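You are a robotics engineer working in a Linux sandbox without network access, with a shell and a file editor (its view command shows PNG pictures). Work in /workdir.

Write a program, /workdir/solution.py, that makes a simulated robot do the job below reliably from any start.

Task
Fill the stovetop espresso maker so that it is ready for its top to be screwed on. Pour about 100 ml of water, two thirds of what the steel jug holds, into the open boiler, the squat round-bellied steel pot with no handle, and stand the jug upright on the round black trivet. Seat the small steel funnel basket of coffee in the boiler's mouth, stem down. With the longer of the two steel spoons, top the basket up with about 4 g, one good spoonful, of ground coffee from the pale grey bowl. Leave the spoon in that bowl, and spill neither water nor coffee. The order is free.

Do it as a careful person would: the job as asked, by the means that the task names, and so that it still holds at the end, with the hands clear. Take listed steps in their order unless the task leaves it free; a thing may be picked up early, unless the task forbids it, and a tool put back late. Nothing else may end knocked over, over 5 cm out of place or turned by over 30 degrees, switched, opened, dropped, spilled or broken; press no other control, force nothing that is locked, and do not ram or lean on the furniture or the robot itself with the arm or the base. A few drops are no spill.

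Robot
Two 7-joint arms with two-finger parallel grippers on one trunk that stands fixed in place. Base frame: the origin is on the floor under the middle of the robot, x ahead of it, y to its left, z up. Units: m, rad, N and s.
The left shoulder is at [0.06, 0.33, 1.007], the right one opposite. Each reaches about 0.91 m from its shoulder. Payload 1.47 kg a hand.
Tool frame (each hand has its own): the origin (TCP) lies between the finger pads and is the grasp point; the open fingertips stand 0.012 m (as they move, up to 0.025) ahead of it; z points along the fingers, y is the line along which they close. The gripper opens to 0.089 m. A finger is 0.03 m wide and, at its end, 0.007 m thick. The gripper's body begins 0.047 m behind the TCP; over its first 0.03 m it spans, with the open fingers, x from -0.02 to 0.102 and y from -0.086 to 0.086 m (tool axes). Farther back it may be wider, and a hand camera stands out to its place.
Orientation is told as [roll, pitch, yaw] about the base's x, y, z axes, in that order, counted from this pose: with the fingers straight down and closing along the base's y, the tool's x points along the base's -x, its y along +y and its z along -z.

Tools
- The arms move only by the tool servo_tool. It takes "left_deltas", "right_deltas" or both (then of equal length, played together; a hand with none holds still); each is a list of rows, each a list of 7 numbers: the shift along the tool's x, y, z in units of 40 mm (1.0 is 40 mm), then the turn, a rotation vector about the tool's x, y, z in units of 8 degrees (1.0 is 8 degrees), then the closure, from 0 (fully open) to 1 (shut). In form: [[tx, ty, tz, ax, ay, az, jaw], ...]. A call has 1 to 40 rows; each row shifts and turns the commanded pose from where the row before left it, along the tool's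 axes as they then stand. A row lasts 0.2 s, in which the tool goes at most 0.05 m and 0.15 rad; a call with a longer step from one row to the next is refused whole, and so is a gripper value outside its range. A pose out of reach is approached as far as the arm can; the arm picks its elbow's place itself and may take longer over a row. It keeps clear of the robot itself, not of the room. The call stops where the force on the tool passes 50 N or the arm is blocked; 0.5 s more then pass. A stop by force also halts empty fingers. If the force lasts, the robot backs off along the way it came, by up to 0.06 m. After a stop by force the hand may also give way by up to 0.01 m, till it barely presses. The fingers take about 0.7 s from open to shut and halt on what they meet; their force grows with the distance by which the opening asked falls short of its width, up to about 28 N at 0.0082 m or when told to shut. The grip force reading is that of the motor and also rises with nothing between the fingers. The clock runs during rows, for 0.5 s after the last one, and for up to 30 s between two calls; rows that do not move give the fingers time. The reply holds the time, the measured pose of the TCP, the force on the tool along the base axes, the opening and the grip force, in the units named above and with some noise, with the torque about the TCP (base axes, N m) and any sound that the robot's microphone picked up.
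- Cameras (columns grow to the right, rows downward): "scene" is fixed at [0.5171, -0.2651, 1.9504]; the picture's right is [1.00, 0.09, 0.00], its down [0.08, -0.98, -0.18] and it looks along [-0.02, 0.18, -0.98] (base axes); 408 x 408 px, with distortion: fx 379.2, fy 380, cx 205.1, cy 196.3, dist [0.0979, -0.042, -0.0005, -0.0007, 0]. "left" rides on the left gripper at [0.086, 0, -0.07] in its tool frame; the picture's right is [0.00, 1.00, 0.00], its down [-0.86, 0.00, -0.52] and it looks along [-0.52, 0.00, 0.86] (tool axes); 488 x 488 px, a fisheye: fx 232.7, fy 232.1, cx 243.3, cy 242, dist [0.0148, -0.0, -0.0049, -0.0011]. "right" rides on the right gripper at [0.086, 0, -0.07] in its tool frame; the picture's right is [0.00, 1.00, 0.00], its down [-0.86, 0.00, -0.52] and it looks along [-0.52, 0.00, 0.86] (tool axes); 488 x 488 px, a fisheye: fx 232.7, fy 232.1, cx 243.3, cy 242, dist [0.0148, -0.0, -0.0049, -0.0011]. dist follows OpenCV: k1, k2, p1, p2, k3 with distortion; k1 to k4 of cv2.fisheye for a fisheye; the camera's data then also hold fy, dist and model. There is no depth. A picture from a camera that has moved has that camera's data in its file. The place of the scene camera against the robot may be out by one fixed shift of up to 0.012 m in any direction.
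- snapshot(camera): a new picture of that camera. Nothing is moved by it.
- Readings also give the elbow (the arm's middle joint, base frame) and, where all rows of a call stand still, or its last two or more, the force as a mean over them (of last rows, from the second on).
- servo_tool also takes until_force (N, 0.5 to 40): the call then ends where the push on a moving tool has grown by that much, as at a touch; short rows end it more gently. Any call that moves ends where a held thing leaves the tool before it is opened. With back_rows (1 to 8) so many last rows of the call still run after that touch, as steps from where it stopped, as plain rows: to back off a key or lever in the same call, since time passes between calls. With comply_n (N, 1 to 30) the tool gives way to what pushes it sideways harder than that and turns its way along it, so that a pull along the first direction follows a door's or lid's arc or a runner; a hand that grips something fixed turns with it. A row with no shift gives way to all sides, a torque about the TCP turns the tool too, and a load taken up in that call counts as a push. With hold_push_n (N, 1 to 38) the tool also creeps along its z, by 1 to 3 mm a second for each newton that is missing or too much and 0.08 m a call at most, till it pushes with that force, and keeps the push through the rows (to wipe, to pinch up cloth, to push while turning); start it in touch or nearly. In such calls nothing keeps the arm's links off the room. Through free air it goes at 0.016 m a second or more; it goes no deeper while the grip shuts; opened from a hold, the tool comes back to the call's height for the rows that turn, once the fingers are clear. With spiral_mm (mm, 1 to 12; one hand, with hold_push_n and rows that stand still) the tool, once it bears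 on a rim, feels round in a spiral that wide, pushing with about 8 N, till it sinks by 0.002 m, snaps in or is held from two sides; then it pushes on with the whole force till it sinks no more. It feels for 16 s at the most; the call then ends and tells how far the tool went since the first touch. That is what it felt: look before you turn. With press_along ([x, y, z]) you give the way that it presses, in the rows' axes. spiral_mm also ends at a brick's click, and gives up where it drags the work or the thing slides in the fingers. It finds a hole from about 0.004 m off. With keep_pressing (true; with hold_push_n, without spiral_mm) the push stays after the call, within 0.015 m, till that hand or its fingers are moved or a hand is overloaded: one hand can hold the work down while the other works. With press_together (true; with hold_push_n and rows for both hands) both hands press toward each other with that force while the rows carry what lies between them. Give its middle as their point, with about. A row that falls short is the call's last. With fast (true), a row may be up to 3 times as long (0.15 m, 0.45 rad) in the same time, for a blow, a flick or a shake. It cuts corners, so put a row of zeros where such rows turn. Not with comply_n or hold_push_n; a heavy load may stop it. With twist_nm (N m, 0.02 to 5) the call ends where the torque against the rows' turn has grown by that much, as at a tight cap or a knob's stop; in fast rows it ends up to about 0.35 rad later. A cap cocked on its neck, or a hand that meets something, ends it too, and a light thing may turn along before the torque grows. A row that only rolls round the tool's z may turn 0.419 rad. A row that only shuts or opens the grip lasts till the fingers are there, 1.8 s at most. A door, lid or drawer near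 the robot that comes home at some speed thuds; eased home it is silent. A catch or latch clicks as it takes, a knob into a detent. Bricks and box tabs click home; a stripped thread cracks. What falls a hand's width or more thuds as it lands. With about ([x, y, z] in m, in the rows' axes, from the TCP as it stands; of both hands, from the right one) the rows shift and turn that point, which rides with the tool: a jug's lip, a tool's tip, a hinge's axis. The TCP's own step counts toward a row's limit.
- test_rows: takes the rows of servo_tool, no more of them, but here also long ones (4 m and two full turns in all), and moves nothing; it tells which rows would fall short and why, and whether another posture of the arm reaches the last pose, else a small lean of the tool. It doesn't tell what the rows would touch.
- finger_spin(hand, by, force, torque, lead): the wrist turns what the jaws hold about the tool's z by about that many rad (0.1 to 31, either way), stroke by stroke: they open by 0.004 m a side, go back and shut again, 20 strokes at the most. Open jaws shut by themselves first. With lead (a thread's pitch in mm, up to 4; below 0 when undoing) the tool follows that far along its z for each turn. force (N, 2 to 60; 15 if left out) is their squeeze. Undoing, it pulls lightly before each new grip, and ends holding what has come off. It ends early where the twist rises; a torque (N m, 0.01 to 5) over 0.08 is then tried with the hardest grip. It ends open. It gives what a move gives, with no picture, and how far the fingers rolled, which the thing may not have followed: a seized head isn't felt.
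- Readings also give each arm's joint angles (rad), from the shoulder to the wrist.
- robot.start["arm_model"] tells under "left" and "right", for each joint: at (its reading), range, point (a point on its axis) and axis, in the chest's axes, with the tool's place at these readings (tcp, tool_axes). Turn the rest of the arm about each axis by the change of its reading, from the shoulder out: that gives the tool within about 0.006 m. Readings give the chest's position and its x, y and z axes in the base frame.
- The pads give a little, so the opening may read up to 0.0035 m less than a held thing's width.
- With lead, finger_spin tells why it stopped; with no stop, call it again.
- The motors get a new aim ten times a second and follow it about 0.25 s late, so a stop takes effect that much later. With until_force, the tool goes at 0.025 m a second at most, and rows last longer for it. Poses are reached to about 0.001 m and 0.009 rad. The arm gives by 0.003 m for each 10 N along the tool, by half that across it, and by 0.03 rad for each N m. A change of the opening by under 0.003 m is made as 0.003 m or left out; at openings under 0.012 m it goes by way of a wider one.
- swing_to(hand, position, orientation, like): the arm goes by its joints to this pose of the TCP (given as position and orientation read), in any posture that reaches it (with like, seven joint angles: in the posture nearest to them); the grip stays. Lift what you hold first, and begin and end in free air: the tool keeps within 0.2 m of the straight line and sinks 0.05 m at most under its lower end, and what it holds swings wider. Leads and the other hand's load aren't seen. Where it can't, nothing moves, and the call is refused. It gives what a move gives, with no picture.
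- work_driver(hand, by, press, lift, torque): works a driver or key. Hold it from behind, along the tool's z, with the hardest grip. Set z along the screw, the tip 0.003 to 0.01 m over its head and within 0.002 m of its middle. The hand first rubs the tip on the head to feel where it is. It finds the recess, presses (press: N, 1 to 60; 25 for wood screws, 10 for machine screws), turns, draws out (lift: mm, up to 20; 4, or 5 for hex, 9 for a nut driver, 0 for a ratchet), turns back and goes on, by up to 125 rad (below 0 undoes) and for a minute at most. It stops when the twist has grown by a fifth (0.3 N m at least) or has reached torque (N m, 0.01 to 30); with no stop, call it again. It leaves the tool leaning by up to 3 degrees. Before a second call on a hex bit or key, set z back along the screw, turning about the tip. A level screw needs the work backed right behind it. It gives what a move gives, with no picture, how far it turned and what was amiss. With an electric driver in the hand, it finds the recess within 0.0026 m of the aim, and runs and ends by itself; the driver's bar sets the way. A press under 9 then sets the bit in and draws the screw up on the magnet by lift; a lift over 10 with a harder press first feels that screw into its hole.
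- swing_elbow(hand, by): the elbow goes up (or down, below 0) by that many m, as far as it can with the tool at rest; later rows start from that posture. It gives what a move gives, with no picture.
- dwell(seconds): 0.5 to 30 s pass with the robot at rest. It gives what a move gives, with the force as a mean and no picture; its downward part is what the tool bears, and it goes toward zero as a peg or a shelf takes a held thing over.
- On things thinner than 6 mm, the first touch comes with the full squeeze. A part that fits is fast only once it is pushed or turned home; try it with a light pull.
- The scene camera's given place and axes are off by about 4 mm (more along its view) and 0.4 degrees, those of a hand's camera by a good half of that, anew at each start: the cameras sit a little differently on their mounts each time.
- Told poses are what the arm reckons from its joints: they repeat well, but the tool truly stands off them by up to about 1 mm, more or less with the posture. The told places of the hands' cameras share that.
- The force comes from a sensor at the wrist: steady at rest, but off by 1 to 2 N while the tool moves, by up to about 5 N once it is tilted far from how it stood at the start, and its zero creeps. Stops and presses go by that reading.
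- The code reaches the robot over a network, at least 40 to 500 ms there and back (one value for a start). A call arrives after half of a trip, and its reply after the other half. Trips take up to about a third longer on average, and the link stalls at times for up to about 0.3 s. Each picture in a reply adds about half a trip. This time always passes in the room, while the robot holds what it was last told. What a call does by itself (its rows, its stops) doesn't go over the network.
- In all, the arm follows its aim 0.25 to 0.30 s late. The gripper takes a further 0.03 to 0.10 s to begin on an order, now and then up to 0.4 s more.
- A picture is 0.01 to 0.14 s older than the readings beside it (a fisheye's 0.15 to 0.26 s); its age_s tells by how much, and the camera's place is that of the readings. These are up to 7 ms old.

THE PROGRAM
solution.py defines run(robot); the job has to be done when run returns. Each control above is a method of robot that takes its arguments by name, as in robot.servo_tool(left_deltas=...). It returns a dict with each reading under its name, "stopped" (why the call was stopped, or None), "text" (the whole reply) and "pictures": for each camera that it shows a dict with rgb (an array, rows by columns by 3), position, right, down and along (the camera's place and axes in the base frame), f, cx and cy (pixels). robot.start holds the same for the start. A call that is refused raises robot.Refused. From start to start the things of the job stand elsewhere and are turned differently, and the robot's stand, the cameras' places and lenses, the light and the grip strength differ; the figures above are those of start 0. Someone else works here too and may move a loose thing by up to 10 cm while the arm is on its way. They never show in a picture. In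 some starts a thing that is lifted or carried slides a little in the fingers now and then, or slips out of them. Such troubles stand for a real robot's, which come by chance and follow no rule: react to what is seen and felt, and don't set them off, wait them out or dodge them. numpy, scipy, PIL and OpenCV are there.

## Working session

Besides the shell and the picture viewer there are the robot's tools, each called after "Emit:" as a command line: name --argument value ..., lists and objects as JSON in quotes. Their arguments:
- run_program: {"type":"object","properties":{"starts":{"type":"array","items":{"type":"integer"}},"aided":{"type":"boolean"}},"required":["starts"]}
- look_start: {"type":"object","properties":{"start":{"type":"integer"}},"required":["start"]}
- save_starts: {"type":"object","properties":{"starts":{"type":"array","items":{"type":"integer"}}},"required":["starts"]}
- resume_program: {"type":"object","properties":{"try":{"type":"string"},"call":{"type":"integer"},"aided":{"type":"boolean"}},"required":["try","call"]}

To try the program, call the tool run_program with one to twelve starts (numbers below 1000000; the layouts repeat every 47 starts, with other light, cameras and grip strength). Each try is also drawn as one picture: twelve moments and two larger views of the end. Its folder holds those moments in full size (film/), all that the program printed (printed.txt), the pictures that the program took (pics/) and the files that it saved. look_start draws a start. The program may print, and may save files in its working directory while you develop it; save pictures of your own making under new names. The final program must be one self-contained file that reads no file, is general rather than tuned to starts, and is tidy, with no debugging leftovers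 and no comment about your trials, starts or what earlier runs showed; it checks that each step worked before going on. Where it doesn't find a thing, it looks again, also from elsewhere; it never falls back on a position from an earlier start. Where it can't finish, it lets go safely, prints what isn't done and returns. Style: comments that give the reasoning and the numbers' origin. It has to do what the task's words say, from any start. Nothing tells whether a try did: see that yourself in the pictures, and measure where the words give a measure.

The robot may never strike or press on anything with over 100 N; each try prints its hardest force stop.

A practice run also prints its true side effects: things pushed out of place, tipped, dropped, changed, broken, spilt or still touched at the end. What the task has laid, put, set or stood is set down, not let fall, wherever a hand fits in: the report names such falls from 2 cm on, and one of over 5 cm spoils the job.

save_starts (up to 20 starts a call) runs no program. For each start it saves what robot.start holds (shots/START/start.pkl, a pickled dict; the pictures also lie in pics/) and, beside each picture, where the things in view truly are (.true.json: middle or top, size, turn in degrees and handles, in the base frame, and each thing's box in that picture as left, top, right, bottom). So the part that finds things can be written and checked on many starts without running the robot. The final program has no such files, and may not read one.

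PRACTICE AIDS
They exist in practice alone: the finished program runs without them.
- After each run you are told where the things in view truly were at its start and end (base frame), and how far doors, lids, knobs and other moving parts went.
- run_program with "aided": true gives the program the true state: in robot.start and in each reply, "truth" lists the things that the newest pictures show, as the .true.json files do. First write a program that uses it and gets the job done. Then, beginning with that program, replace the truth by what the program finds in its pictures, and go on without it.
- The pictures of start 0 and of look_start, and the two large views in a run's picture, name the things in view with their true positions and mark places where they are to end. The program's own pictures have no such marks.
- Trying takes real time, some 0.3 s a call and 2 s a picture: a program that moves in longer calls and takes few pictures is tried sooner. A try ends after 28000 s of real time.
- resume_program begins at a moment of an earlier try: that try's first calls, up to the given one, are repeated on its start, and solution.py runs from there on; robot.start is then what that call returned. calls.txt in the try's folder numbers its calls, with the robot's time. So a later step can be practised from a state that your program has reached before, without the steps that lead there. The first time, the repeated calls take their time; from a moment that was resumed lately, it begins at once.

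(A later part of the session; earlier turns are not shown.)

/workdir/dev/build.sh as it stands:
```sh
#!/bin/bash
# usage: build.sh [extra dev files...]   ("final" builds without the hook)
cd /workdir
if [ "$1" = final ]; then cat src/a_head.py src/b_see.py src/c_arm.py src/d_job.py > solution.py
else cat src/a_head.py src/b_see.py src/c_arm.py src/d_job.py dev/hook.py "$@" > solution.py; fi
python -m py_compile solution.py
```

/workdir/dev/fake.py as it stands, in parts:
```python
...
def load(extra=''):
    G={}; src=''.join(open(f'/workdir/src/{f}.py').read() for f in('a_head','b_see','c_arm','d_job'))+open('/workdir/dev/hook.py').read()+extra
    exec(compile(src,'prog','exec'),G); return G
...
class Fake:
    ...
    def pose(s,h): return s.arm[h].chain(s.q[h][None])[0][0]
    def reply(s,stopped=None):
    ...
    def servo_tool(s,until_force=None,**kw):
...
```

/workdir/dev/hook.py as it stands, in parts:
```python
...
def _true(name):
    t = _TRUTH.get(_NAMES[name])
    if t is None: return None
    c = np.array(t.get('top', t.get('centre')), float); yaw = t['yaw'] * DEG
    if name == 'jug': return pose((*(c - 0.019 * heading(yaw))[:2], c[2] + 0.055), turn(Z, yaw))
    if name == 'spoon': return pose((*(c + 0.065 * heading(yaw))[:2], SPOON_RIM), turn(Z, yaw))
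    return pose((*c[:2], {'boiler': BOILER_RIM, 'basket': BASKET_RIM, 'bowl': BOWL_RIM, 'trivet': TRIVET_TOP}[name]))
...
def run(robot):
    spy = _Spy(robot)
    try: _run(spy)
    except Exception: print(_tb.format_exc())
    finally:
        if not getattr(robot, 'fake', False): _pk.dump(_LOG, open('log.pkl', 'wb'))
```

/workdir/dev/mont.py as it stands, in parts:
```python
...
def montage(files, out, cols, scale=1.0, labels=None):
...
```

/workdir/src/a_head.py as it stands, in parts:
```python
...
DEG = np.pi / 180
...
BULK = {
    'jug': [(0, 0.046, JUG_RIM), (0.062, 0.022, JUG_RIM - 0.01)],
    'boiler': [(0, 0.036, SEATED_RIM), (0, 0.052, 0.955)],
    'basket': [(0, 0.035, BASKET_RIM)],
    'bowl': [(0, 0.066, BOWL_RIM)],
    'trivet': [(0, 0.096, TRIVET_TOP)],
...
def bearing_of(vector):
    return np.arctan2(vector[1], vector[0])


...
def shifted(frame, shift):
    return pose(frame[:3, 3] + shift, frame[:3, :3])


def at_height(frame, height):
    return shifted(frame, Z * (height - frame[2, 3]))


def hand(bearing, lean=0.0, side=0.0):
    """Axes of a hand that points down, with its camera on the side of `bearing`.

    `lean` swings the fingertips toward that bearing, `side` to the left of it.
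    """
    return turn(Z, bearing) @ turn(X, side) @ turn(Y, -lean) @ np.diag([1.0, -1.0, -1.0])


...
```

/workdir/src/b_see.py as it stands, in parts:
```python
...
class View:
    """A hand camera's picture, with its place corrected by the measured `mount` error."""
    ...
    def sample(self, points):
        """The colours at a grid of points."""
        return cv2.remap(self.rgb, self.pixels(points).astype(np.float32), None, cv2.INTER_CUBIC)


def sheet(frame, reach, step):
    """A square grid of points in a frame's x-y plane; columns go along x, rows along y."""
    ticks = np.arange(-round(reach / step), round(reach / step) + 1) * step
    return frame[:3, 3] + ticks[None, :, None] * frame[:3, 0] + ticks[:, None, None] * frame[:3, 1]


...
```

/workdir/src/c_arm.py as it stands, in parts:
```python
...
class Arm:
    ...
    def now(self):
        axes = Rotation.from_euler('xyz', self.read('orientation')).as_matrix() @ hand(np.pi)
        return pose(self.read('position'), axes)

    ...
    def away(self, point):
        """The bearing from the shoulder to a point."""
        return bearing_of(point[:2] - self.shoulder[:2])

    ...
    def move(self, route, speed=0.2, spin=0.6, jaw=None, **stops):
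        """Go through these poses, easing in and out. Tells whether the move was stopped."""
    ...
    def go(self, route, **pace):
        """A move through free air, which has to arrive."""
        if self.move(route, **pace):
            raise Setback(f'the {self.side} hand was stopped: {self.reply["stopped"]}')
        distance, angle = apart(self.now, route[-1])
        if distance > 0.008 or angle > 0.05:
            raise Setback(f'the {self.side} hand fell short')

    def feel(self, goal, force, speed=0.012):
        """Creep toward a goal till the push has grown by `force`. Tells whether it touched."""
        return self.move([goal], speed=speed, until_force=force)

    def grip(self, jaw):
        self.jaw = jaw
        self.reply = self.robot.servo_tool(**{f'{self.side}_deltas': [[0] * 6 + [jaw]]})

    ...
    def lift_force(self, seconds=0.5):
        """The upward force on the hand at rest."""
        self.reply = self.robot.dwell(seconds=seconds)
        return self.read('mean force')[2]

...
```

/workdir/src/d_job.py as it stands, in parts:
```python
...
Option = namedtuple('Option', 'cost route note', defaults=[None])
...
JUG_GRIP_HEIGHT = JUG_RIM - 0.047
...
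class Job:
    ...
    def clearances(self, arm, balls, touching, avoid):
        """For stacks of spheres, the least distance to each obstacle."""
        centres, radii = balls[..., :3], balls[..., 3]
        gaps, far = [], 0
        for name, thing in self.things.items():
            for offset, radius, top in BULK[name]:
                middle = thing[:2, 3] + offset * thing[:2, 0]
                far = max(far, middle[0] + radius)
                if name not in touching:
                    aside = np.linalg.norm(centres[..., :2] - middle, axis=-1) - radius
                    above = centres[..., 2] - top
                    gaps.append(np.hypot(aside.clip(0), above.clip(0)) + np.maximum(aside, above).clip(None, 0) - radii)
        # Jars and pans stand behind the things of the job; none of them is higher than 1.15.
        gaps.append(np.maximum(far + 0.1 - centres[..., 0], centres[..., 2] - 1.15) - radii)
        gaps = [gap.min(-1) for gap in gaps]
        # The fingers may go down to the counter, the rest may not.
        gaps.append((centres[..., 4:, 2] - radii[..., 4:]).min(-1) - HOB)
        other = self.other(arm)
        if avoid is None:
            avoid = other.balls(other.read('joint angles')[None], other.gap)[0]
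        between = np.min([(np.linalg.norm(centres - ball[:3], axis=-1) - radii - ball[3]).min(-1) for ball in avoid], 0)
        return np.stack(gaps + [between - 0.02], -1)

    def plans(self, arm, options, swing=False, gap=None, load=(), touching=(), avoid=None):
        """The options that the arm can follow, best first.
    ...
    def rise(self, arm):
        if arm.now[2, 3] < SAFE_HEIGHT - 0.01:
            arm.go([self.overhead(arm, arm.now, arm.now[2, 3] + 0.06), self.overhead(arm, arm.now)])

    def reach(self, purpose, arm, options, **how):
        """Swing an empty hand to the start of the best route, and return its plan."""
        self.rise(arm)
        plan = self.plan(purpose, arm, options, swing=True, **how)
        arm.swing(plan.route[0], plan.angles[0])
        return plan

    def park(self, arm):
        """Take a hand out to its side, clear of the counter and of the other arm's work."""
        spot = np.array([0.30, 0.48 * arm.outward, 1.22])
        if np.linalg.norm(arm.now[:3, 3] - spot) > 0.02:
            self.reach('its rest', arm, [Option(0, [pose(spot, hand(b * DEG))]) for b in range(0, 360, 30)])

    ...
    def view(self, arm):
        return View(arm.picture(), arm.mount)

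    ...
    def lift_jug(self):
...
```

View /workdir/runs/013_start0/film.png

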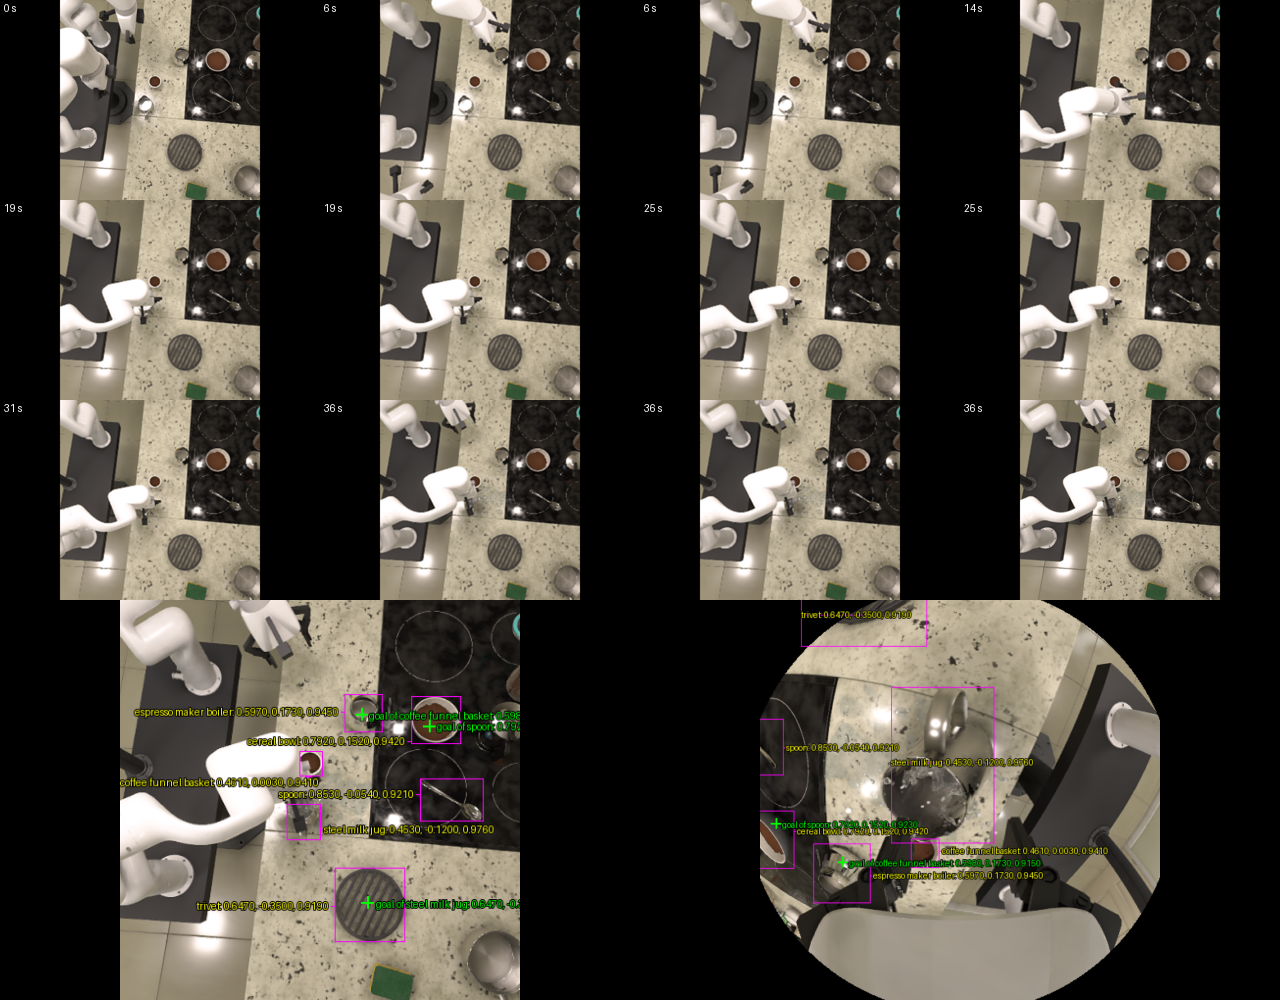

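```bash
cd /workdir && cat > /tmp/l.py <<'E'
import pickle,sys,numpy as np
np.set_printoptions(precision=4,suppress=True,linewidth=170)
L=pickle.load(open(sys.argv[1]+'/log.pkl','rb'))
for i,e in enumerate(L[1:],1):
    r=e['reply'];T=e['truth']
    def tt(n):
        t=T.get(n); 
        return '-' if t is None else f"{np.round(t.get('centre',t.get('top')),3).tolist()} {t['yaw']:.0f} {t.get('tilt','')}"
    print(i,e['n'],e['tag'],e['cam'],r['time'],'gap',r['left_finger_gap'],r['right_finger_gap'],'F',r['left_finger_force'],r['right_finger_force'],'|',*[tt(n) for n in sys.argv[2:]])
E
python /tmp/l.py runs/013_start0 'steel milk jug'; python /tmp/l.py runs/013_start6 spoon 'steel milk jug' | cut -c1-200; grep -v stopped runs/013_start6/printed.txt | grep -E "weigh|tilt|borne" | cut -c1-200;  grep -E "weigh|tilt" runs/013_start1/printed.txt | cut -c1-200; grep -n "jug\|grip" runs/003_start0/printed.txt | head
```

```text
jug weight 3.56
weigh [np.float64(-2.92), np.float64(-2.95), np.float64(-2.7), np.float64(-2.91), np.float64(-2.93)]
weigh [np.float64(-2.84), np.float64(-2.87), np.float64(-2.72)]
tilt 74.0 poured 7.33944954128441
weigh [np.float64(-2.37), np.float64(-2.45), np.float64(-2.42)]
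tilt 81.0 poured 47.77437988447162
weigh [np.float64(-2.23), np.float64(-2.37), np.float64(-2.15)]
tilt 86.22256201155284 poured 64.42405708460755
weigh [np.float64(-1.91), np.float64(-1.98), np.float64(-2.02)]
tilt 89.78015630309208 poured 92.96636085626913
borne -0.07999999999999963 0.9992
borne -0.16999999999999993 0.9992
borne -0.25 0.9992
borne -0.1299999999999999 0.9992
borne -0.09999999999999964 0.9992
borne 0.010000000000000231 0.9992
jug weight 3.54
weigh [np.float64(-3.59), np.float64(-3.69), np.float64(-3.66), np.float64(-3.42), np.float64(-3.53)]
weigh [np.float64(-2.77), np.float64(-2.78), np.float64(-2.94)]
tilt 74.0 poured 76.24872579001023
weigh [np.float64(-2.74), np.float64(-2.78), np.float64(-2.55)]
tilt 76.37512742099898 poured 90.51987767584102
weigh [np.float64(-2.57), np.float64(-2.81), np.float64(-2.76)]
tilt 77.32313965341487 poured 88.14135236153588
weigh [np.float64(-2.64), np.float64(-2.39), np.float64(-2.69)]
tilt 78.50900441726128 poured 102.41250424736663
2:[{'name': 'steel milk jug', 'centre': [0.426, -0.146, 0.965], 'size': [0.125, 0.086, 0.11], 'yaw': -81.0, 'tilt': 0, 'foot_top_z': [0.91, 1.02], 'handles': [[0.436, -0.206, 0.98]]}, {'name': 'espresso maker boiler', 'centre': [0.597, 0.173, 0.945], 'size': [0.104, 0.102, 0.068], 'yaw': -92.0, 'tilt': 1, 'foot_top_z': [0.91, 0.98]}, {'name': 'trivet', 'top': [0.647, -0.35, 0.928], 'size': [0.122, 0.122], 'yaw': -114.0}, {'name': 'coffee funnel basket', 'centre': [0.461, 0.003, 0.941], 'size': [0.068, 0.068, 0.063], 'yaw': -103.0, 'tilt': 0, 'foot_top_z': [0.91, 0.973]}, {'name': 'moka pot', 'top': [0.598, 0.173, 0.915], 'size': [0.071, 0.071], 'yaw': -92.0}, {'name': 'spoon', 'centre': [0.853, -0.054, 0.921], 'size': [0.189, 0.039, 0.018], 'yaw': -31.0, 'tilt': 0, 'foot_top_z': [0.912, 0.93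], 'handles': [[0.83, -0.041, 0.92]]}, {'name': 'cereal bowl', 'centre': [0.792, 0.152, 0.942], 'size': [0.13, 0.128, 0.06], 'yaw': 68.0, 'tilt': 0, 'foot_top_z': [0.912, 0.972]}, {'name': 'oven temperature dial', 'centre': [0.375, 0.03, 0.802], 'handles': [[0.372, 0.03, 0.802]], 'moves': 'turns', 'axis': [1.0, 0.0, 0.0], 'pivot': [0.386, 0.03, 0.802], 'now': 0.0, 'shut_open': [0.0, 260.0]}]Traceback (most recent call last):
  File "/tmp/l.py", line 3, in <module>
    L=pickle.load(open(sys.argv[1]+'/log.pkl','rb'))
                  ~~~~^^^^^^^^^^^^^^^^^^^^^^^^^^^^^
FileNotFoundError: [Errno 2] No such file or directory: 'runs/013_start0/log.pkl'
Traceback (most recent call last):
  File "/tmp/l.py", line 3, in <module>
    L=pickle.load(open(sys.argv[1]+'/log.pkl','rb'))
                  ~~~~^^^^^^^^^^^^^^^^^^^^^^^^^^^^^
FileNotFoundError: [Errno 2] No such file or directory: 'runs/013_start6/log.pkl'
```

```bash
cd /workdir && sed -i "s/if not getattr(robot, 'fake', False):/if getattr(robot, 'fake', False) is not True:/" dev/hook.py; ls runs/013_start6/pics | tr '\n' ' '; echo; cat runs/013_start6/pics/$(ls runs/013_start6/pics | grep json | tail -1) | head -c 1200; echo; cut -c1-200 runs/013_start0/printed.txt | head -3; cat > dev/r1.py <<'E'

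def _run(robot):
    robot.start.setdefault('arm_model', _MODEL)
    job = Job(robot); arm = job.right; arm.jaw = 1.0
    print(robot.start['text'][:900])
    for i in range(14):
        r = robot.servo_tool(right_deltas=[[0, 0, -0.15, 0, 0, 0, 1]])
        print(i, r['time'], r['right_position'], r['right_finger_gap'], r['right_finger_force'], r['right_contact_force'], r['stopped'], [t['centre'] for t in r.get('truth') or [] if 'jug' in t['name']])
        if r['stopped']: print(r['text']); break
E
python - <<'E'
import pickle
s=pickle.load(open('/workdir/shots/0/start.pkl','rb'))
print(s.keys()); print(len(repr(s['arm_model'])))
E
```

```text
000_left.json 000_left.png 000_right.json 000_right.png 000_scene.json 000_scene.png 004_left.json 004_left.png 008_right.json 008_right.png 012_right.json 012_right.png 024_left.json 024_left.png 027_left.json 027_left.png 042_left.json 042_left.png 047_right.json 047_right.png 057_left.json 057_left.png 063_right.json 063_right.png 073_left.json 073_left.png 078_right.json 078_right.png 088_left.json 088_left.png 093_right.json 093_right.png 106_right.json 106_right.png 125_right.json 125_right.png 131_left.json 131_left.png 140_left.json 140_left.png 143_left.json 143_left.png 145_left.json 145_left.png 148_left.json 148_left.png 152_left.json 152_left.png 156_left.json 156_left.png 161_left.json 161_left.png 167_left.json 167_left.png 170_left.json 170_left.png 
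{"position": [0.6299, 0.1487, 1.145], "right": [0.9035, -0.4285, 0.0046], "down": [-0.4227, -0.8928, -0.1553], "along": [0.0707, 0.1384, -0.9878], "f": 232.7, "cx": 243.3, "cy": 242.0, "fy": 232.1, "dist": [0.0148, -0.0, -0.0049, -0.0011], "model": "fisheye", "age_s": 0.232}
[0 t=0] plan its rest: cost 0.07 note  q [ 0.14 -0.58 -0.38  1.76 -0.22  1.92 -2.36] -> [ 0.14 -0.58 -0.38  1.76 -0.22  1.92 -2.36] (0.0s real)
[3 t=6] plan its rest: cost 0.10 note  q [ 0.14 -0.58 -0.39  1.76 -0.22  1.92  0.26] -> [ 0.14 -0.58 -0.39  1.76 -0.22  1.92  0.26] (0.0s real)
[6 t=14] survey  (18.7s real)
dict_keys(['stopped', 'text', 'time', 'left_position', 'left_orientation', 'left_contact_force', 'left_moment', 'left_finger_gap', 'left_finger_force', 'left_joint angles', 'left_elbow', 'right_position', 'right_orientation', 'right_contact_force', 'right_moment', 'right_finger_gap', 'right_finger_force', 'right_joint angles', 'right_elbow', 'chest position', 'chest axes', 'pictures', 'arm_model'])
1565
```

```bash
cd /workdir && cat > dev/model.sh <<'E'
#!/bin/bash
# writes dev/model.py with the arm model of a start (resumed runs may lack it)
python - "$1" <<'P'
import pickle,sys
s=pickle.load(open(f'/workdir/shots/{int(sys.argv[1])%47}/start.pkl','rb'))
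open('/workdir/dev/model.py','w').write('\n_MODEL = '+repr(s['arm_model'])+'\n')
P
E
chmod +x dev/model.sh; dev/model.sh 0; dev/build.sh dev/model.py dev/r1.py
```

```text
(no output)
```

Emit:
resume_program --try "013_start0" --call 19 --aided true

```text
start 0: the program ran to its end; ended at 43 s after 10 calls; force stops 0; side effects: spilled 4 ml or g; something was spilt; picture: runs/014_start0/film.png
truly, at the start (base frame, m): steel milk jug middle [0.426, -0.146, 0.965], turned -81.0 degrees; espresso maker boiler middle [0.597, 0.173, 0.945], turned -92.0 degrees; trivet top [0.647, -0.35, 0.928], turned -114.0 degrees; coffee funnel basket middle [0.461, 0.003, 0.941], turned -103.0 degrees; moka pot top [0.598, 0.173, 0.915], turned -92.0 degrees; spoon middle [0.853, -0.054, 0.921], turned -31.0 degrees; cereal bowl middle [0.792, 0.152, 0.942], turned 68.0 degrees; oven temperature dial middle [0.375, 0.03, 0.802], turned to 0.0 degrees (shut 0.0, open 260.0)
truly, at the end (base frame, m): steel milk jug middle [0.398, -0.161, 0.967], turned -90.0 degrees; espresso maker boiler middle [0.597, 0.173, 0.945], turned -92.0 degrees; trivet top [0.647, -0.35, 0.928], turned -114.0 degrees; coffee funnel basket middle [0.461, 0.003, 0.941], turned -103.0 degrees; moka pot top [0.598, 0.173, 0.915], turned -92.0 degrees; spoon middle [0.853, -0.054, 0.921], turned -31.0 degrees; cereal bowl middle [0.792, 0.152, 0.942], turned 68.0 degrees; trivet middle [0.647, -0.35, 0.919], turned -114.0 degrees
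truly, parts that move: oven temperature dial turns from 0 (shut) to 260 (open) degrees: 0 at the start, 0 to 0 on the way, 0 at the end; espresso maker lid turns from 0 (shut) to 108 (open) degrees: -0 at the start, -0 to -0 on the way, -0 at the end; oven mode dial turns from 0 (shut) to 270 (open) degrees: 0 at the start, 0 to 0 on the way, 0 at the end; cloth cupboard drawer slides from 0 (shut) to 475 (open) mm: 0 at the start, 0 to 0 on the way, 0 at the end
taken
0 35.4 [0.4224, -0.1278, 0.9953] 0.0785 28.0 [-0.4, 0.0, -3.7] None [[0.426, -0.148, 0.982]]
1 36.2 [0.4222, -0.1279, 1.0013] 0.0785 27.9 [0.1, -0.1, -3.4] None [[0.425, -0.148, 0.988]]
2 37.0 [0.4218, -0.1283, 1.0075] 0.0785 27.6 [-0.2, -0.2, -4.0] None [[0.425, -0.148, 0.994]]
3 37.9 [0.4219, -0.1283, 1.0132] 0.0785 27.4 [0.0, -0.1, -3.4] None [[0.425, -0.148, 1.0]]
4 38.7 [0.4217, -0.1277, 1.019] 0.0785 27.8 [-0.2, 0.1, -3.5] None [[0.425, -0.148, 1.006]]
5 39.5 [0.422, -0.1283, 1.0255] 0.0785 28.2 [-0.2, 0.1, -3.3] None [[0.425, -0.148, 1.012]]
6 40.5 [0.4219, -0.1274, 1.0318] 0.0785 27.1 [-0.2, -0.1, -3.7] None [[0.425, -0.147, 1.018]]
7 41.3 [0.4218, -0.128, 1.0369] 0.0785 27.9 [-0.3, -0.3, -3.5] None [[0.425, -0.148, 1.024]]
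8 42.2 [0.4216, -0.1281, 1.0438] 0.0785 27.8 [0.0, -0.4, -3.8] None [[0.425, -0.148, 1.03]]
   [10 t=43.3] stopped: stopped in row 1 (right hand): the held thing left the tool; the commanded pose is now the measured one
9 43.3 [0.4223, -0.1275, 1.0494] 0.0439 2.9 [-0.1, 0.4, 0.2] stopped in row 1 (right hand): the held thing left the tool; the commanded pose is now the measured one [[0.399, -0.161, 0.967]]
time: 43.3
left_position: [0.3975, 0.2354, 1.1172]
left_orientation: [-0.278, 0.335, 2.002]
left_contact_force: [0.8, 0.5, 0.0]
left_moment: [-0.07, 0.12, -0.06]
left_finger_gap: 0.0887
left_finger_force: 0.0
left_joint angles: [0.864, -0.869, -0.403, 2.389, -0.379, 1.155, -0.485]
left_elbow: [-0.0499, 0.4901, 1.2331]
right_position: [0.4223, -0.1275, 1.0494]
right_orientation: [-0.001, 0.0, 1.724]
right_contact_force: [-0.1, 0.4, 0.2]
right_moment: [-0.05, -0.03, 0.0]
right_finger_gap: 0.0439
right_finger_force: 2.9
right_joint angles: [0.468, -0.218, 0.038, 2.037, 0.009, 1.323, 1.92]
right_elbow: [0.048, -0.334, 1.3041]
right joints allow a turn about the tool's z of: [1.222, -5.061]
chest position: [0.0, -0.0, 1.0071]
chest axes: [[1.0, 0.0, 0.0], [0.0, 1.0, 0.0], [0.0, 0.0, 1.0]]
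stopped in row 1 (right hand): the held thing left the tool; the commanded pose is now the measured one
```

```bash
cd /workdir && ls runs/013_start1/pics | grep png | tr '\n' ' '; cat dev/mont.py | head -20; python - <<'E'
import sys; sys.path.insert(0,'/workdir/dev')
from mont import montage
import glob
f=sorted(glob.glob('/workdir/runs/013_start1/pics/*.png'))
montage([f[i] for i in (3,4,5,6,7,9)],'/tmp/m.png',3,1.0,[x.split('/')[-1] for x in [f[i] for i in (3,4,5,6,7,9)]])
E
```

```text
000_left.png 000_right.png 000_scene.png 004_left.png 008_right.png 011_right.png 024_left.png 027_left.png 041_left.png 046_right.png 056_left.png 061_right.png 071_left.png 076_right.png 086_left.png 091_right.png 104_right.png 124_right.png 129_left.png 138_left.png 141_left.png 143_left.png 146_left.png 150_left.png 154_left.png 161_left.png 163_left.png 167_left.png import sys, cv2, numpy as np
def montage(files, out, cols, scale=1.0, labels=None):
    ims=[]
    for i,f in enumerate(files):
        im=cv2.imread(f) if isinstance(f,str) else f.copy()
        if im is None: continue
        im=cv2.resize(im,None,fx=scale,fy=scale,interpolation=cv2.INTER_CUBIC)
        if labels: cv2.putText(im,str(labels[i]),(4,18),0,0.6,(0,255,255),2)
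        ims.append(im)
    h=max(i.shape[0] for i in ims); w=max(i.shape[1] for i in ims)
    rows=(len(ims)+cols-1)//cols
    M=np.zeros((rows*h,cols*w,3),np.uint8)
    for k,im in enumerate(ims):
        M[k//cols*h:k//cols*h+im.shape[0],k%cols*w:k%cols*w+im.shape[1]]=im
    cv2.imwrite(out,M)
```

View /tmp/m.png

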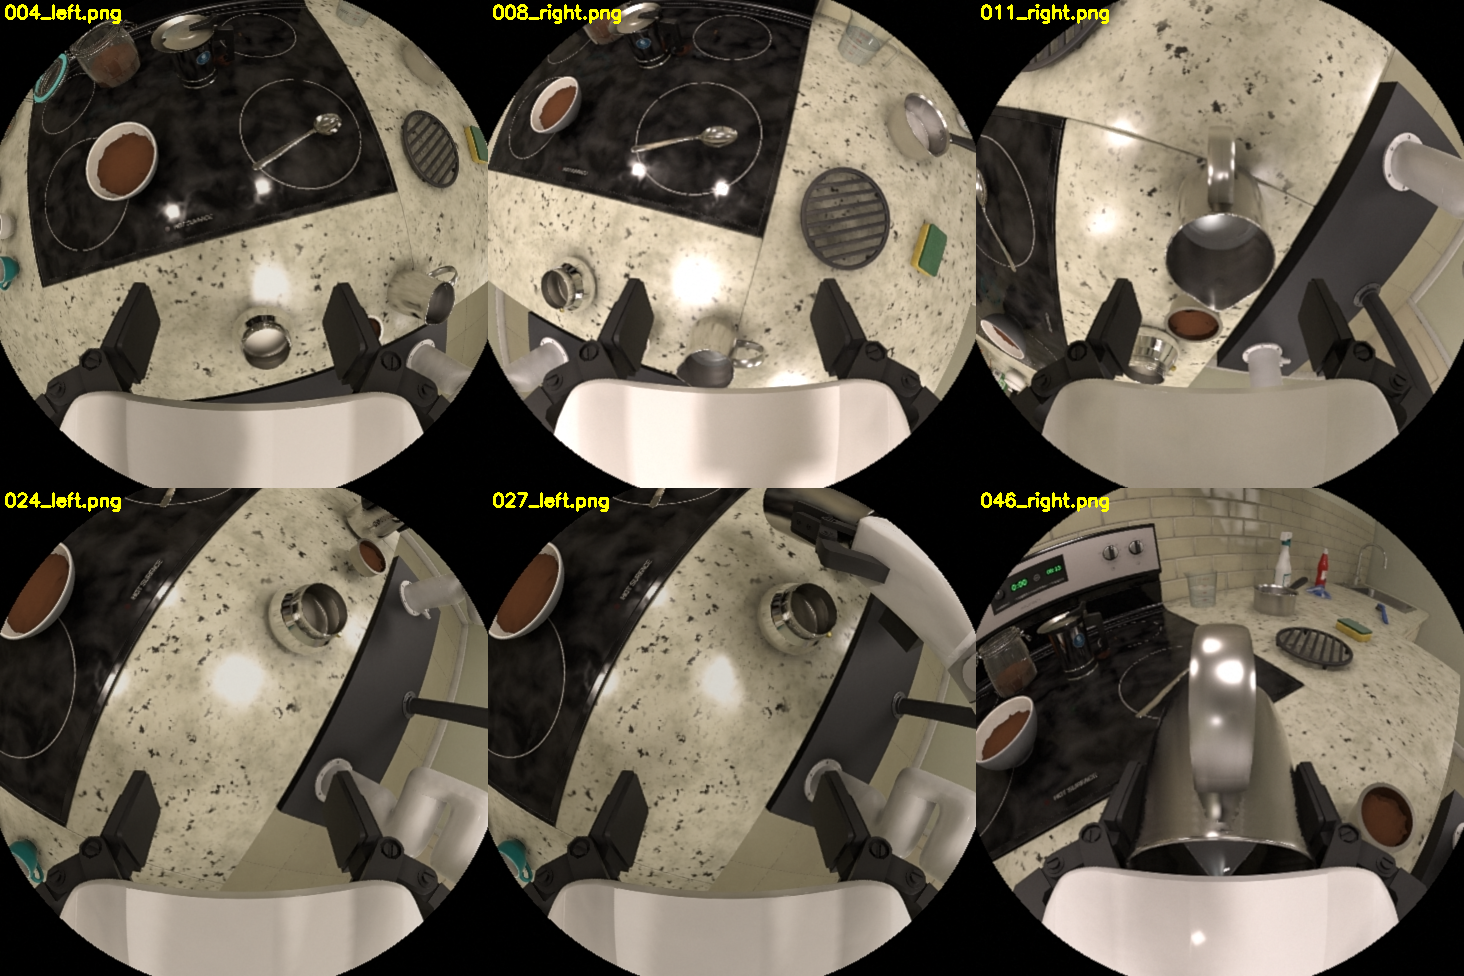

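```bash
cd /workdir && cat > dev/r2.py <<'E'

def _run(robot):
    job = Job(robot)
    for n in BULK: job.things[n] = _true(n)
    arm = job.right; job.park(job.left)
    jug = job.things['jug']; h = bearing_of(jug[:, 0])
    for lean, back, z in ((55, 0.10, 0.97), (70, 0.08, 0.96)):
        opts = []
        for s in (1, -1):
            axes = hand(h + s * np.pi / 2, lean * DEG)
            P = pose(np.r_[jug[:2, 3] + 0.02 * jug[:2, 0], z] - back * axes[:, 2], axes)
            opts.append(Option(0, [shifted(P, (1.14 - P[2, 3]) * Z), P]))
        try:
            plan = job.reach('side', arm, opts)
        except Setback as e: print(e); continue
        arm.go(plan.route[1:]); job.view(arm)
        arm.go([shifted(arm.now, 0.1 * Z)])
E
dev/build.sh dev/r2.py; sed -i 's/gaps, far = \[\], 0/gaps, far = [], 0.7/' src/d_job.py
```

```text
(no output)
```

Emit:
run_program --starts '[0,21]' --aided true

```text
start 0: the program ran to its end; ended at 1 s after 1 calls; force stops 0; side effects: none; picture: runs/015_start0/film.png
truly, at the start (base frame, m): steel milk jug middle [0.426, -0.146, 0.965], turned -81.0 degrees; espresso maker boiler middle [0.597, 0.173, 0.945], turned -92.0 degrees; trivet top [0.647, -0.35, 0.928], turned -114.0 degrees; coffee funnel basket middle [0.461, 0.003, 0.941], turned -103.0 degrees; moka pot top [0.598, 0.173, 0.915], turned -92.0 degrees; spoon middle [0.853, -0.054, 0.921], turned -31.0 degrees; cereal bowl middle [0.792, 0.152, 0.942], turned 68.0 degrees; oven temperature dial middle [0.375, 0.03, 0.802], turned to 0.0 degrees (shut 0.0, open 260.0)
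truly, at the end (base frame, m): steel milk jug middle [0.426, -0.146, 0.965], turned -81.0 degrees; espresso maker boiler middle [0.597, 0.173, 0.945], turned -92.0 degrees; trivet top [0.647, -0.35, 0.928], turned -114.0 degrees; coffee funnel basket middle [0.461, 0.003, 0.941], turned -103.0 degrees; moka pot top [0.598, 0.173, 0.915], turned -92.0 degrees; spoon middle [0.853, -0.054, 0.921], turned -31.0 degrees; cereal bowl middle [0.792, 0.152, 0.942], turned 68.0 degrees; oven mode dial middle [0.375, 0.37, 0.802], turned to 0.0 degrees (shut 0.0, open 270.0)
truly, parts that move: oven temperature dial turns from 0 (shut) to 260 (open) degrees: 0 at the start, 0 to 0 on the way, 0 at the end; oven mode dial turns from 0 (shut) to 270 (open) degrees: 0 at the start, 0 to 0 on the way, 0 at the end
[0 t=0] plan its rest: cost 0.06 note  q [ 0.14 -0.58 -0.38  1.76 -0.22  1.92 -2.36] -> [ 0.14 -0.58 -0.38  1.76 -0.22  1.92 -2.36] (0.0s real)
the right arm has no way to side
the right arm has no way to side

start 21: the program ran to its end; ended at 17 s after 9 calls; force stops 0; side effects: none; picture: runs/015_start21/film.png
truly, at the start (base frame, m): steel milk jug middle [0.51, -0.231, 0.965], turned 18.0 degrees; espresso maker boiler middle [0.553, -0.071, 0.944], turned 28.0 degrees; trivet top [0.709, -0.382, 0.928], turned 101.0 degrees; coffee funnel basket middle [0.402, 0.103, 0.941], turned -141.0 degrees; moka pot top [0.553, -0.071, 0.914], turned 28.0 degrees; spoon middle [0.767, -0.123, 0.921], turned -83.0 degrees; cereal bowl middle [0.804, 0.067, 0.942], turned -73.0 degrees
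truly, at the end (base frame, m): steel milk jug middle [0.51, -0.231, 0.965], turned 18.0 degrees; espresso maker boiler middle [0.553, -0.071, 0.944], turned 28.0 degrees; trivet top [0.709, -0.382, 0.928], turned 101.0 degrees; coffee funnel basket middle [0.402, 0.103, 0.941], turned -141.0 degrees; moka pot top [0.553, -0.071, 0.914], turned 28.0 degrees; spoon middle [0.767, -0.123, 0.921], turned -83.0 degrees; cereal bowl middle [0.804, 0.067, 0.942], turned -73.0 degrees; trivet middle [0.709, -0.382, 0.919], turned 101.0 degrees; sponge middle [0.71, -0.58, 0.926]; cloth cupboard drawer middle [0.589, -0.531, 0.779], slid to 0.0 (shut 0.0, open 0.475)
truly, parts that move: cloth cupboard drawer slides from 0 (shut) to 475 (open) mm: 0 at the start, 0 to 0 on the way, 0 at the end
[0 t=0] plan its rest: cost 0.08 note  q [ 0.14 -0.58 -0.38  1.76 -0.22  1.92 -2.36] -> [ 0.14 -0.58 -0.38  1.76 -0.22  1.92 -2.36] (0.0s real)
[1 t=3] plan side: cost 0.21 note  q [-0.02  0.39 -0.46  1.28  0.94  2.14 -2.14] -> [ 0.04  0.41 -0.47  1.56  0.86  1.92 -2.34] (0.0s real)
[5 t=10] plan side: cost 0.35 note  q [-0.45  0.42  0.08  1.35  0.97  2.11 -2.06] -> [-0.42  0.53  0.06  1.59  0.86  1.89 -2.35] (0.0s real)
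```

```bash
cd /workdir && cat > dev/lib.py <<'E'
import sys,pickle,glob,json,numpy as np,cv2
sys.path.insert(0,'/workdir/dev')
from mont import montage
import fake
G=fake.load(); globals().update({k:v for k,v in G.items() if not k.startswith('__')})
def log(run): return pickle.load(open(glob.glob(f'/workdir/runs/{run}*/log.pkl')[0],'rb'))
def true(e,name):
    G['_TRUTH'].clear(); G['_TRUTH'].update(e['truth']); return G['_true'](name)
def bgr(im): return np.ascontiguousarray(im[...,::-1])
E
cat > /tmp/v.py <<'E'
import sys; sys.path.insert(0,'/workdir/dev')
from lib import *
L=log('015_start21'); ims=[]
for e in L[1:]:
    J=true(e,'jug'); V=View(e['pic'],np.zeros(6))
    F=pose(np.r_[J[:2,3]+0.02*J[:2,0],0.965],np.c_[J[:3,0],-Z,np.cross(J[:3,0],-Z)])
    im=bgr(V.sample(sheet(F,0.08,0.00025)))
    for k in range(-6,11):
        c=int(320+(k*0.01-0.02)/0.00025); cv2.line(im,(c,625),(c,640),(0,255,0),1); cv2.putText(im,str(k),(c-4,620),0,0.4,(0,255,0))
    for z in range(89,105):
        r=int(320-(z*0.01-0.965)/0.00025); cv2.line(im,(625,r),(640,r),(0,255,0),1); cv2.putText(im,str(z),(598,r+4),0,0.4,(0,255,0))
    ims.append(im)
montage(ims,'/tmp/m.png',2)
E
python /tmp/v.py
```

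```text
(no output)
```

View /tmp/m.png

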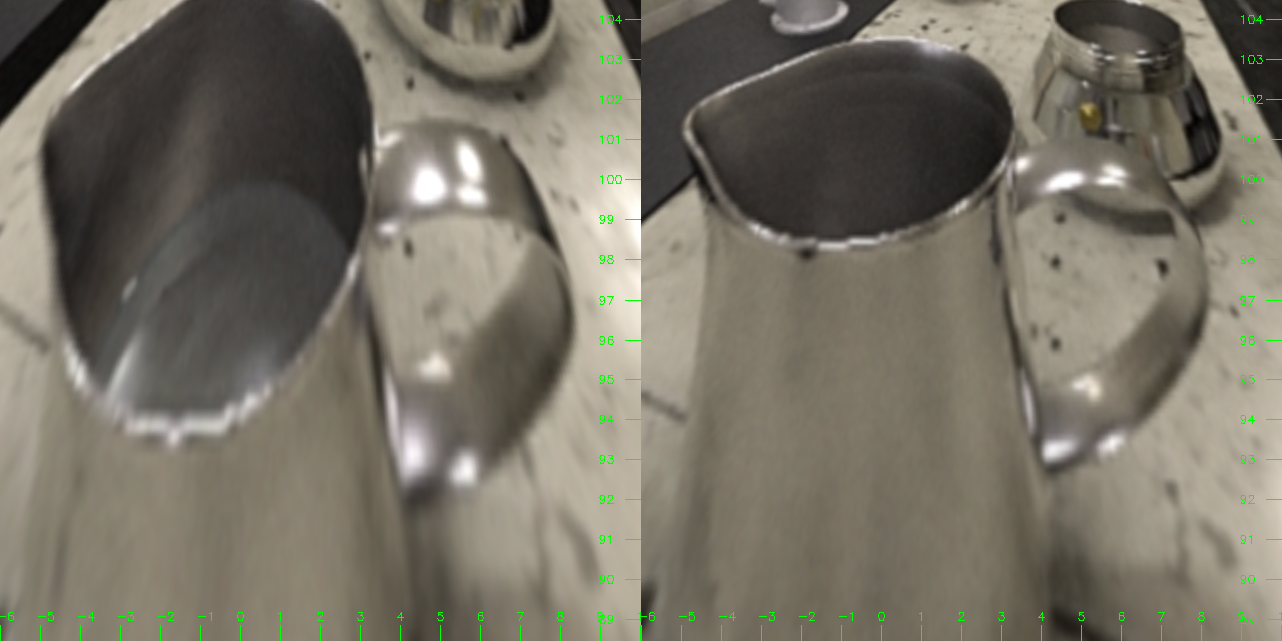

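```bash
cd /workdir && cat > /tmp/v.py <<'E'
import sys; sys.path.insert(0,'/workdir/dev')
from lib import *
for n in [0,1,2,5,6,7,9,14,16,21,22,27,31,32,36,37]:
    F=fake.Fake(G,n); G['_LOG'].clear(); job=Job(F); job.things=dict(F.obj); job.park(job.left)
    J=job.things['jug']; out=[]
    for lean in (60,75):
        ok=''
        for b in range(-180,180,15):
            axes=hand(b*DEG,lean*DEG); P=pose(np.r_[J[:2,3],0.972],axes); B=shifted(P,-0.07*axes[:,2])
            pl=job.plans(job.right,[Option(0,[at_height(B,1.14),B,P])],swing=True,touching=['jug'])
            ok+=('#' if pl[0].cost<1.2 else '+') if pl else '.'
        out.append(ok)
    print(f'{n:2d}',J[:2,3].round(2),f'away {job.right.away(J[:3,3])/DEG:4.0f}',*out)
E
python /tmp/v.py | grep -v plan
```

```text
 0 [ 0.42 -0.13] away   29 ......+#####.....######. .........##+.....######.
 1 [ 0.4  -0.15] away   29 .....+..+##......####### ..................#####.
 2 [ 0.46 -0.11] away   29 .......+.###....######.. ..........++.....#####..
 5 [ 0.46 -0.3 ] away    4 ....######......######.. ....######......#####+..
 6 [ 0.35 -0.07] away   42 ......######......###### ......+#####......######
 7 [ 0.4  -0.29] away    7 ...######........######. ....#####........#####..
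 9 [ 0.4 -0.3] away    5 ...######.......#######. ....#####........#####..
14 [0.36 0.08] away   54 .........##############. .........######...#####.
16 [ 0.33 -0.15] away   34 #...#######........##### #....+.####........#####
21 [ 0.49 -0.24] away   12 .....######.....#####... .......+###.....#####...
22 [ 0.47 -0.3 ] away    4 ....######.....######... ....######......#####...
27 [0.42 0.04] away   46 .........##############. .........######.######+.
31 [ 0.43 -0.36] away   -5 ...######......#######.. ...######.......#####...
32 [ 0.3  -0.13] away   39 ##..+######........##### #.....#####........#####
36 [ 0.33 -0.04] away   48 #......######......##### +......#####+......#####
37 [ 0.48 -0.08] away   31 .......#######.#######.. ..........##++...#####..
```

```bash
cd /workdir && cat > dev/r3.py <<'E'

def _show(r, tag=''):
    print(tag, r['time'], r['right_position'], r['right_finger_gap'], r['right_finger_force'], r['right_contact_force'], r['stopped'], [(t['centre'], t['yaw'], t['tilt']) for t in r.get('truth') or [] if 'jug' in t['name']])
def _run(robot):
    job = Job(robot)
    for n in BULK: job.things[n] = _true(n)
    arm = job.right; job.park(job.left)
    job.lift_jug()
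    h = bearing_of(arm.now[:, 0])
    low = at_height(arm.now, JUG_GRIP_HEIGHT + 0.008)
    arm.go([low], speed=0.05)
    arm.go([pose(low[:3, 3], hand(-150 * DEG))])
    arm.go([at_height(arm.now, JUG_GRIP_HEIGHT + 0.0005)], speed=0.02)
    arm.grip(0); job.rise(arm); job.view(arm)
    J = job.things['jug'] = _true('jug'); print(J)
    axes = hand(bearing_of(J[:, 0]) - np.pi / 2, 75 * DEG)
    P = pose(np.r_[J[:2, 3] - 0.003 * J[:2, 0], 0.975], axes); B = shifted(P, -0.07 * axes[:, 2])
    plan = job.reach('side', arm, [Option(0, [at_height(B, 1.14), B, P])], touching=['jug'])
    arm.go([B]); job.view(arm)
    print(arm.feel(P, 2, 0.025)); _show(arm.reply); job.view(arm)
    arm.grip(1); _show(arm.reply); job.view(arm)
    for i in range(7):
        arm.move([shifted(arm.now, 0.016 * Z)], speed=0.1); _show(arm.reply, i)
        if arm.reply['stopped']: break
    job.view(arm)
    arm.lift_force(3); _show(arm.reply)
E
dev/build.sh dev/r3.py
```

```text
(no output)
```

Emit:
run_program --starts '[0]' --aided true

```text
start 0: the program ran to its end; ended at 54 s after 33 calls; force stops 0; side effects: frothing jug is still touched; picture: runs/016_start0/film.png
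truly, at the start (base frame, m): steel milk jug middle [0.426, -0.146, 0.965], turned -81.0 degrees; espresso maker boiler middle [0.597, 0.173, 0.945], turned -92.0 degrees; trivet top [0.647, -0.35, 0.928], turned -114.0 degrees; coffee funnel basket middle [0.461, 0.003, 0.941], turned -103.0 degrees; moka pot top [0.598, 0.173, 0.915], turned -92.0 degrees; spoon middle [0.853, -0.054, 0.921], turned -31.0 degrees; cereal bowl middle [0.792, 0.152, 0.942], turned 68.0 degrees; oven temperature dial middle [0.375, 0.03, 0.802], turned to 0.0 degrees (shut 0.0, open 260.0)
truly, at the end (base frame, m): steel milk jug middle [0.407, -0.136, 1.071], turned -151.0 degrees; espresso maker boiler middle [0.597, 0.173, 0.945], turned -92.0 degrees; trivet top [0.647, -0.35, 0.928], turned -114.0 degrees; coffee funnel basket middle [0.461, 0.003, 0.941], turned -103.0 degrees; moka pot top [0.598, 0.173, 0.915], turned -92.0 degrees; spoon middle [0.853, -0.054, 0.921], turned -31.0 degrees; cereal bowl middle [0.792, 0.152, 0.942], turned 68.0 degrees; trivet middle [0.647, -0.35, 0.919], turned -114.0 degrees
truly, parts that move: oven temperature dial turns from 0 (shut) to 260 (open) degrees: 0 at the start, 0 to 0 on the way, 0 at the end; oven mode dial turns from 0 (shut) to 270 (open) degrees: 0 at the start, 0 to 0 on the way, 0 at the end; cloth cupboard drawer slides from 0 (shut) to 475 (open) mm: 0 at the start, 0 to 0 on the way, 0 at the end
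[0 t=0] plan its rest: cost 0.06 note  q [ 0.14 -0.58 -0.38  1.76 -0.22  1.92 -2.36] -> [ 0.14 -0.58 -0.38  1.76 -0.22  1.92 -2.36] (0.0s real)
[1 t=1] plan the jug: cost 0.25 note  q [ 0.51 -0.19  0.    1.78 -0.    1.55  1.92] -> [ 0.51 -0.18  0.    2.22 -0.    1.1   1.92] (0.0s real)
   [6 t=14.4] stopped: stopped in row 22 (right hand): the force on the tool changed by as much as was asked; the commanded pose now 
jug weight 3.52
[11 t=21] lift_jug  (19.5s real)
[[-0.866   0.5     0.      0.4225]
 [-0.5    -0.866   0.     -0.1285]
 [ 0.      0.      1.      1.02  ]
 [ 0.      0.      0.      1.    ]]
[17 t=29] plan side: cost 0.31 note  q [-0.2   0.22  0.02  1.68  1.02  2.1  -2.15] -> [-0.09  0.28  0.07  2.04  0.98  1.75 -2.45] (0.0s real)
False
 42.1 [0.425, -0.1265, 0.9756] 0.0887 0.1 [1.0, 0.5, 1.3] None [([0.406, -0.138, 0.965], -150.0, 0)]
 43.9 [0.4251, -0.1265, 0.9761] 0.0828 27.2 [0.9, 0.1, 5.2] None [([0.407, -0.136, 0.965], -151.0, 0)]
0 44.8 [0.4244, -0.1266, 0.991] 0.0828 27.0 [1.1, 0.3, -2.0] None [([0.407, -0.136, 0.977], -151.0, 3)]
1 45.6 [0.4244, -0.1264, 1.0071] 0.0824 26.2 [1.4, 0.6, -1.5] None [([0.407, -0.136, 0.991], -151.0, 3)]
2 46.5 [0.4247, -0.1262, 1.0236] 0.0824 26.2 [0.8, 0.5, -1.9] None [([0.407, -0.136, 1.007], -151.0, 3)]
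3 47.3 [0.4246, -0.1262, 1.0389] 0.0824 25.8 [0.8, 0.5, -2.0] None [([0.407, -0.136, 1.022], -151.0, 3)]
4 48.1 [0.4243, -0.1261, 1.0556] 0.0824 25.6 [1.4, 0.4, -2.0] None [([0.407, -0.136, 1.039], -151.0, 3)]
5 49.0 [0.4241, -0.1268, 1.0716] 0.0824 26.2 [1.0, 0.0, -2.0] None [([0.406, -0.136, 1.055], -151.0, 3)]
6 49.8 [0.4244, -0.1265, 1.0871] 0.0824 25.6 [1.2, 0.5, -1.8] None [([0.407, -0.136, 1.071], -151.0, 3)]
 53.5 [0.4244, -0.1264, 1.0873] 0.0824 25.5 [1.4, 0.6, -1.8] None [([0.407, -0.136, 1.071], -151.0, 3)]
```

```bash
cd /workdir && cat > dev/r4.py <<'E'

def _show(r, tag='', h='left'):
    print(tag, r['time'], r[h+'_position'], r[h+'_finger_gap'], r[h+'_finger_force'], r[h+'_contact_force'], r['stopped'], [(t['centre'], t['yaw'], t['tilt']) for t in r.get('truth') or [] if 'jug' in t['name']])
def _run(robot):
    job = Job(robot)
    for n in BULK: job.things[n] = _true(n)
    arm = job.left; job.park(job.right)
    J = job.things['jug']; opts = []
    for s in (1, -1):
        for lean in (75, 68):
            axes = hand(bearing_of(J[:, 0]) + s * np.pi / 2, lean * DEG)
            P = pose(np.r_[J[:2, 3] - 0.003 * J[:2, 0], 0.975], axes); B = shifted(P, -0.07 * axes[:, 2])
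            opts.append(Option(0, [at_height(B, 1.14), B, P]))
    plan = job.reach('side', arm, opts, touching=['jug']); _, B, P = plan.route
    arm.go([B]); job.view(arm)
    print(arm.feel(P, 2, 0.025)); _show(arm.reply); job.view(arm)
    arm.grip(1); _show(arm.reply); job.view(arm)
    for i in range(7):
        arm.move([shifted(arm.now, 0.016 * Z)], speed=0.1); _show(arm.reply, i)
        if arm.reply['stopped']: break
    job.view(arm)
    arm.lift_force(3); _show(arm.reply)
E
dev/build.sh dev/r4.py
```

```text
(no output)
```

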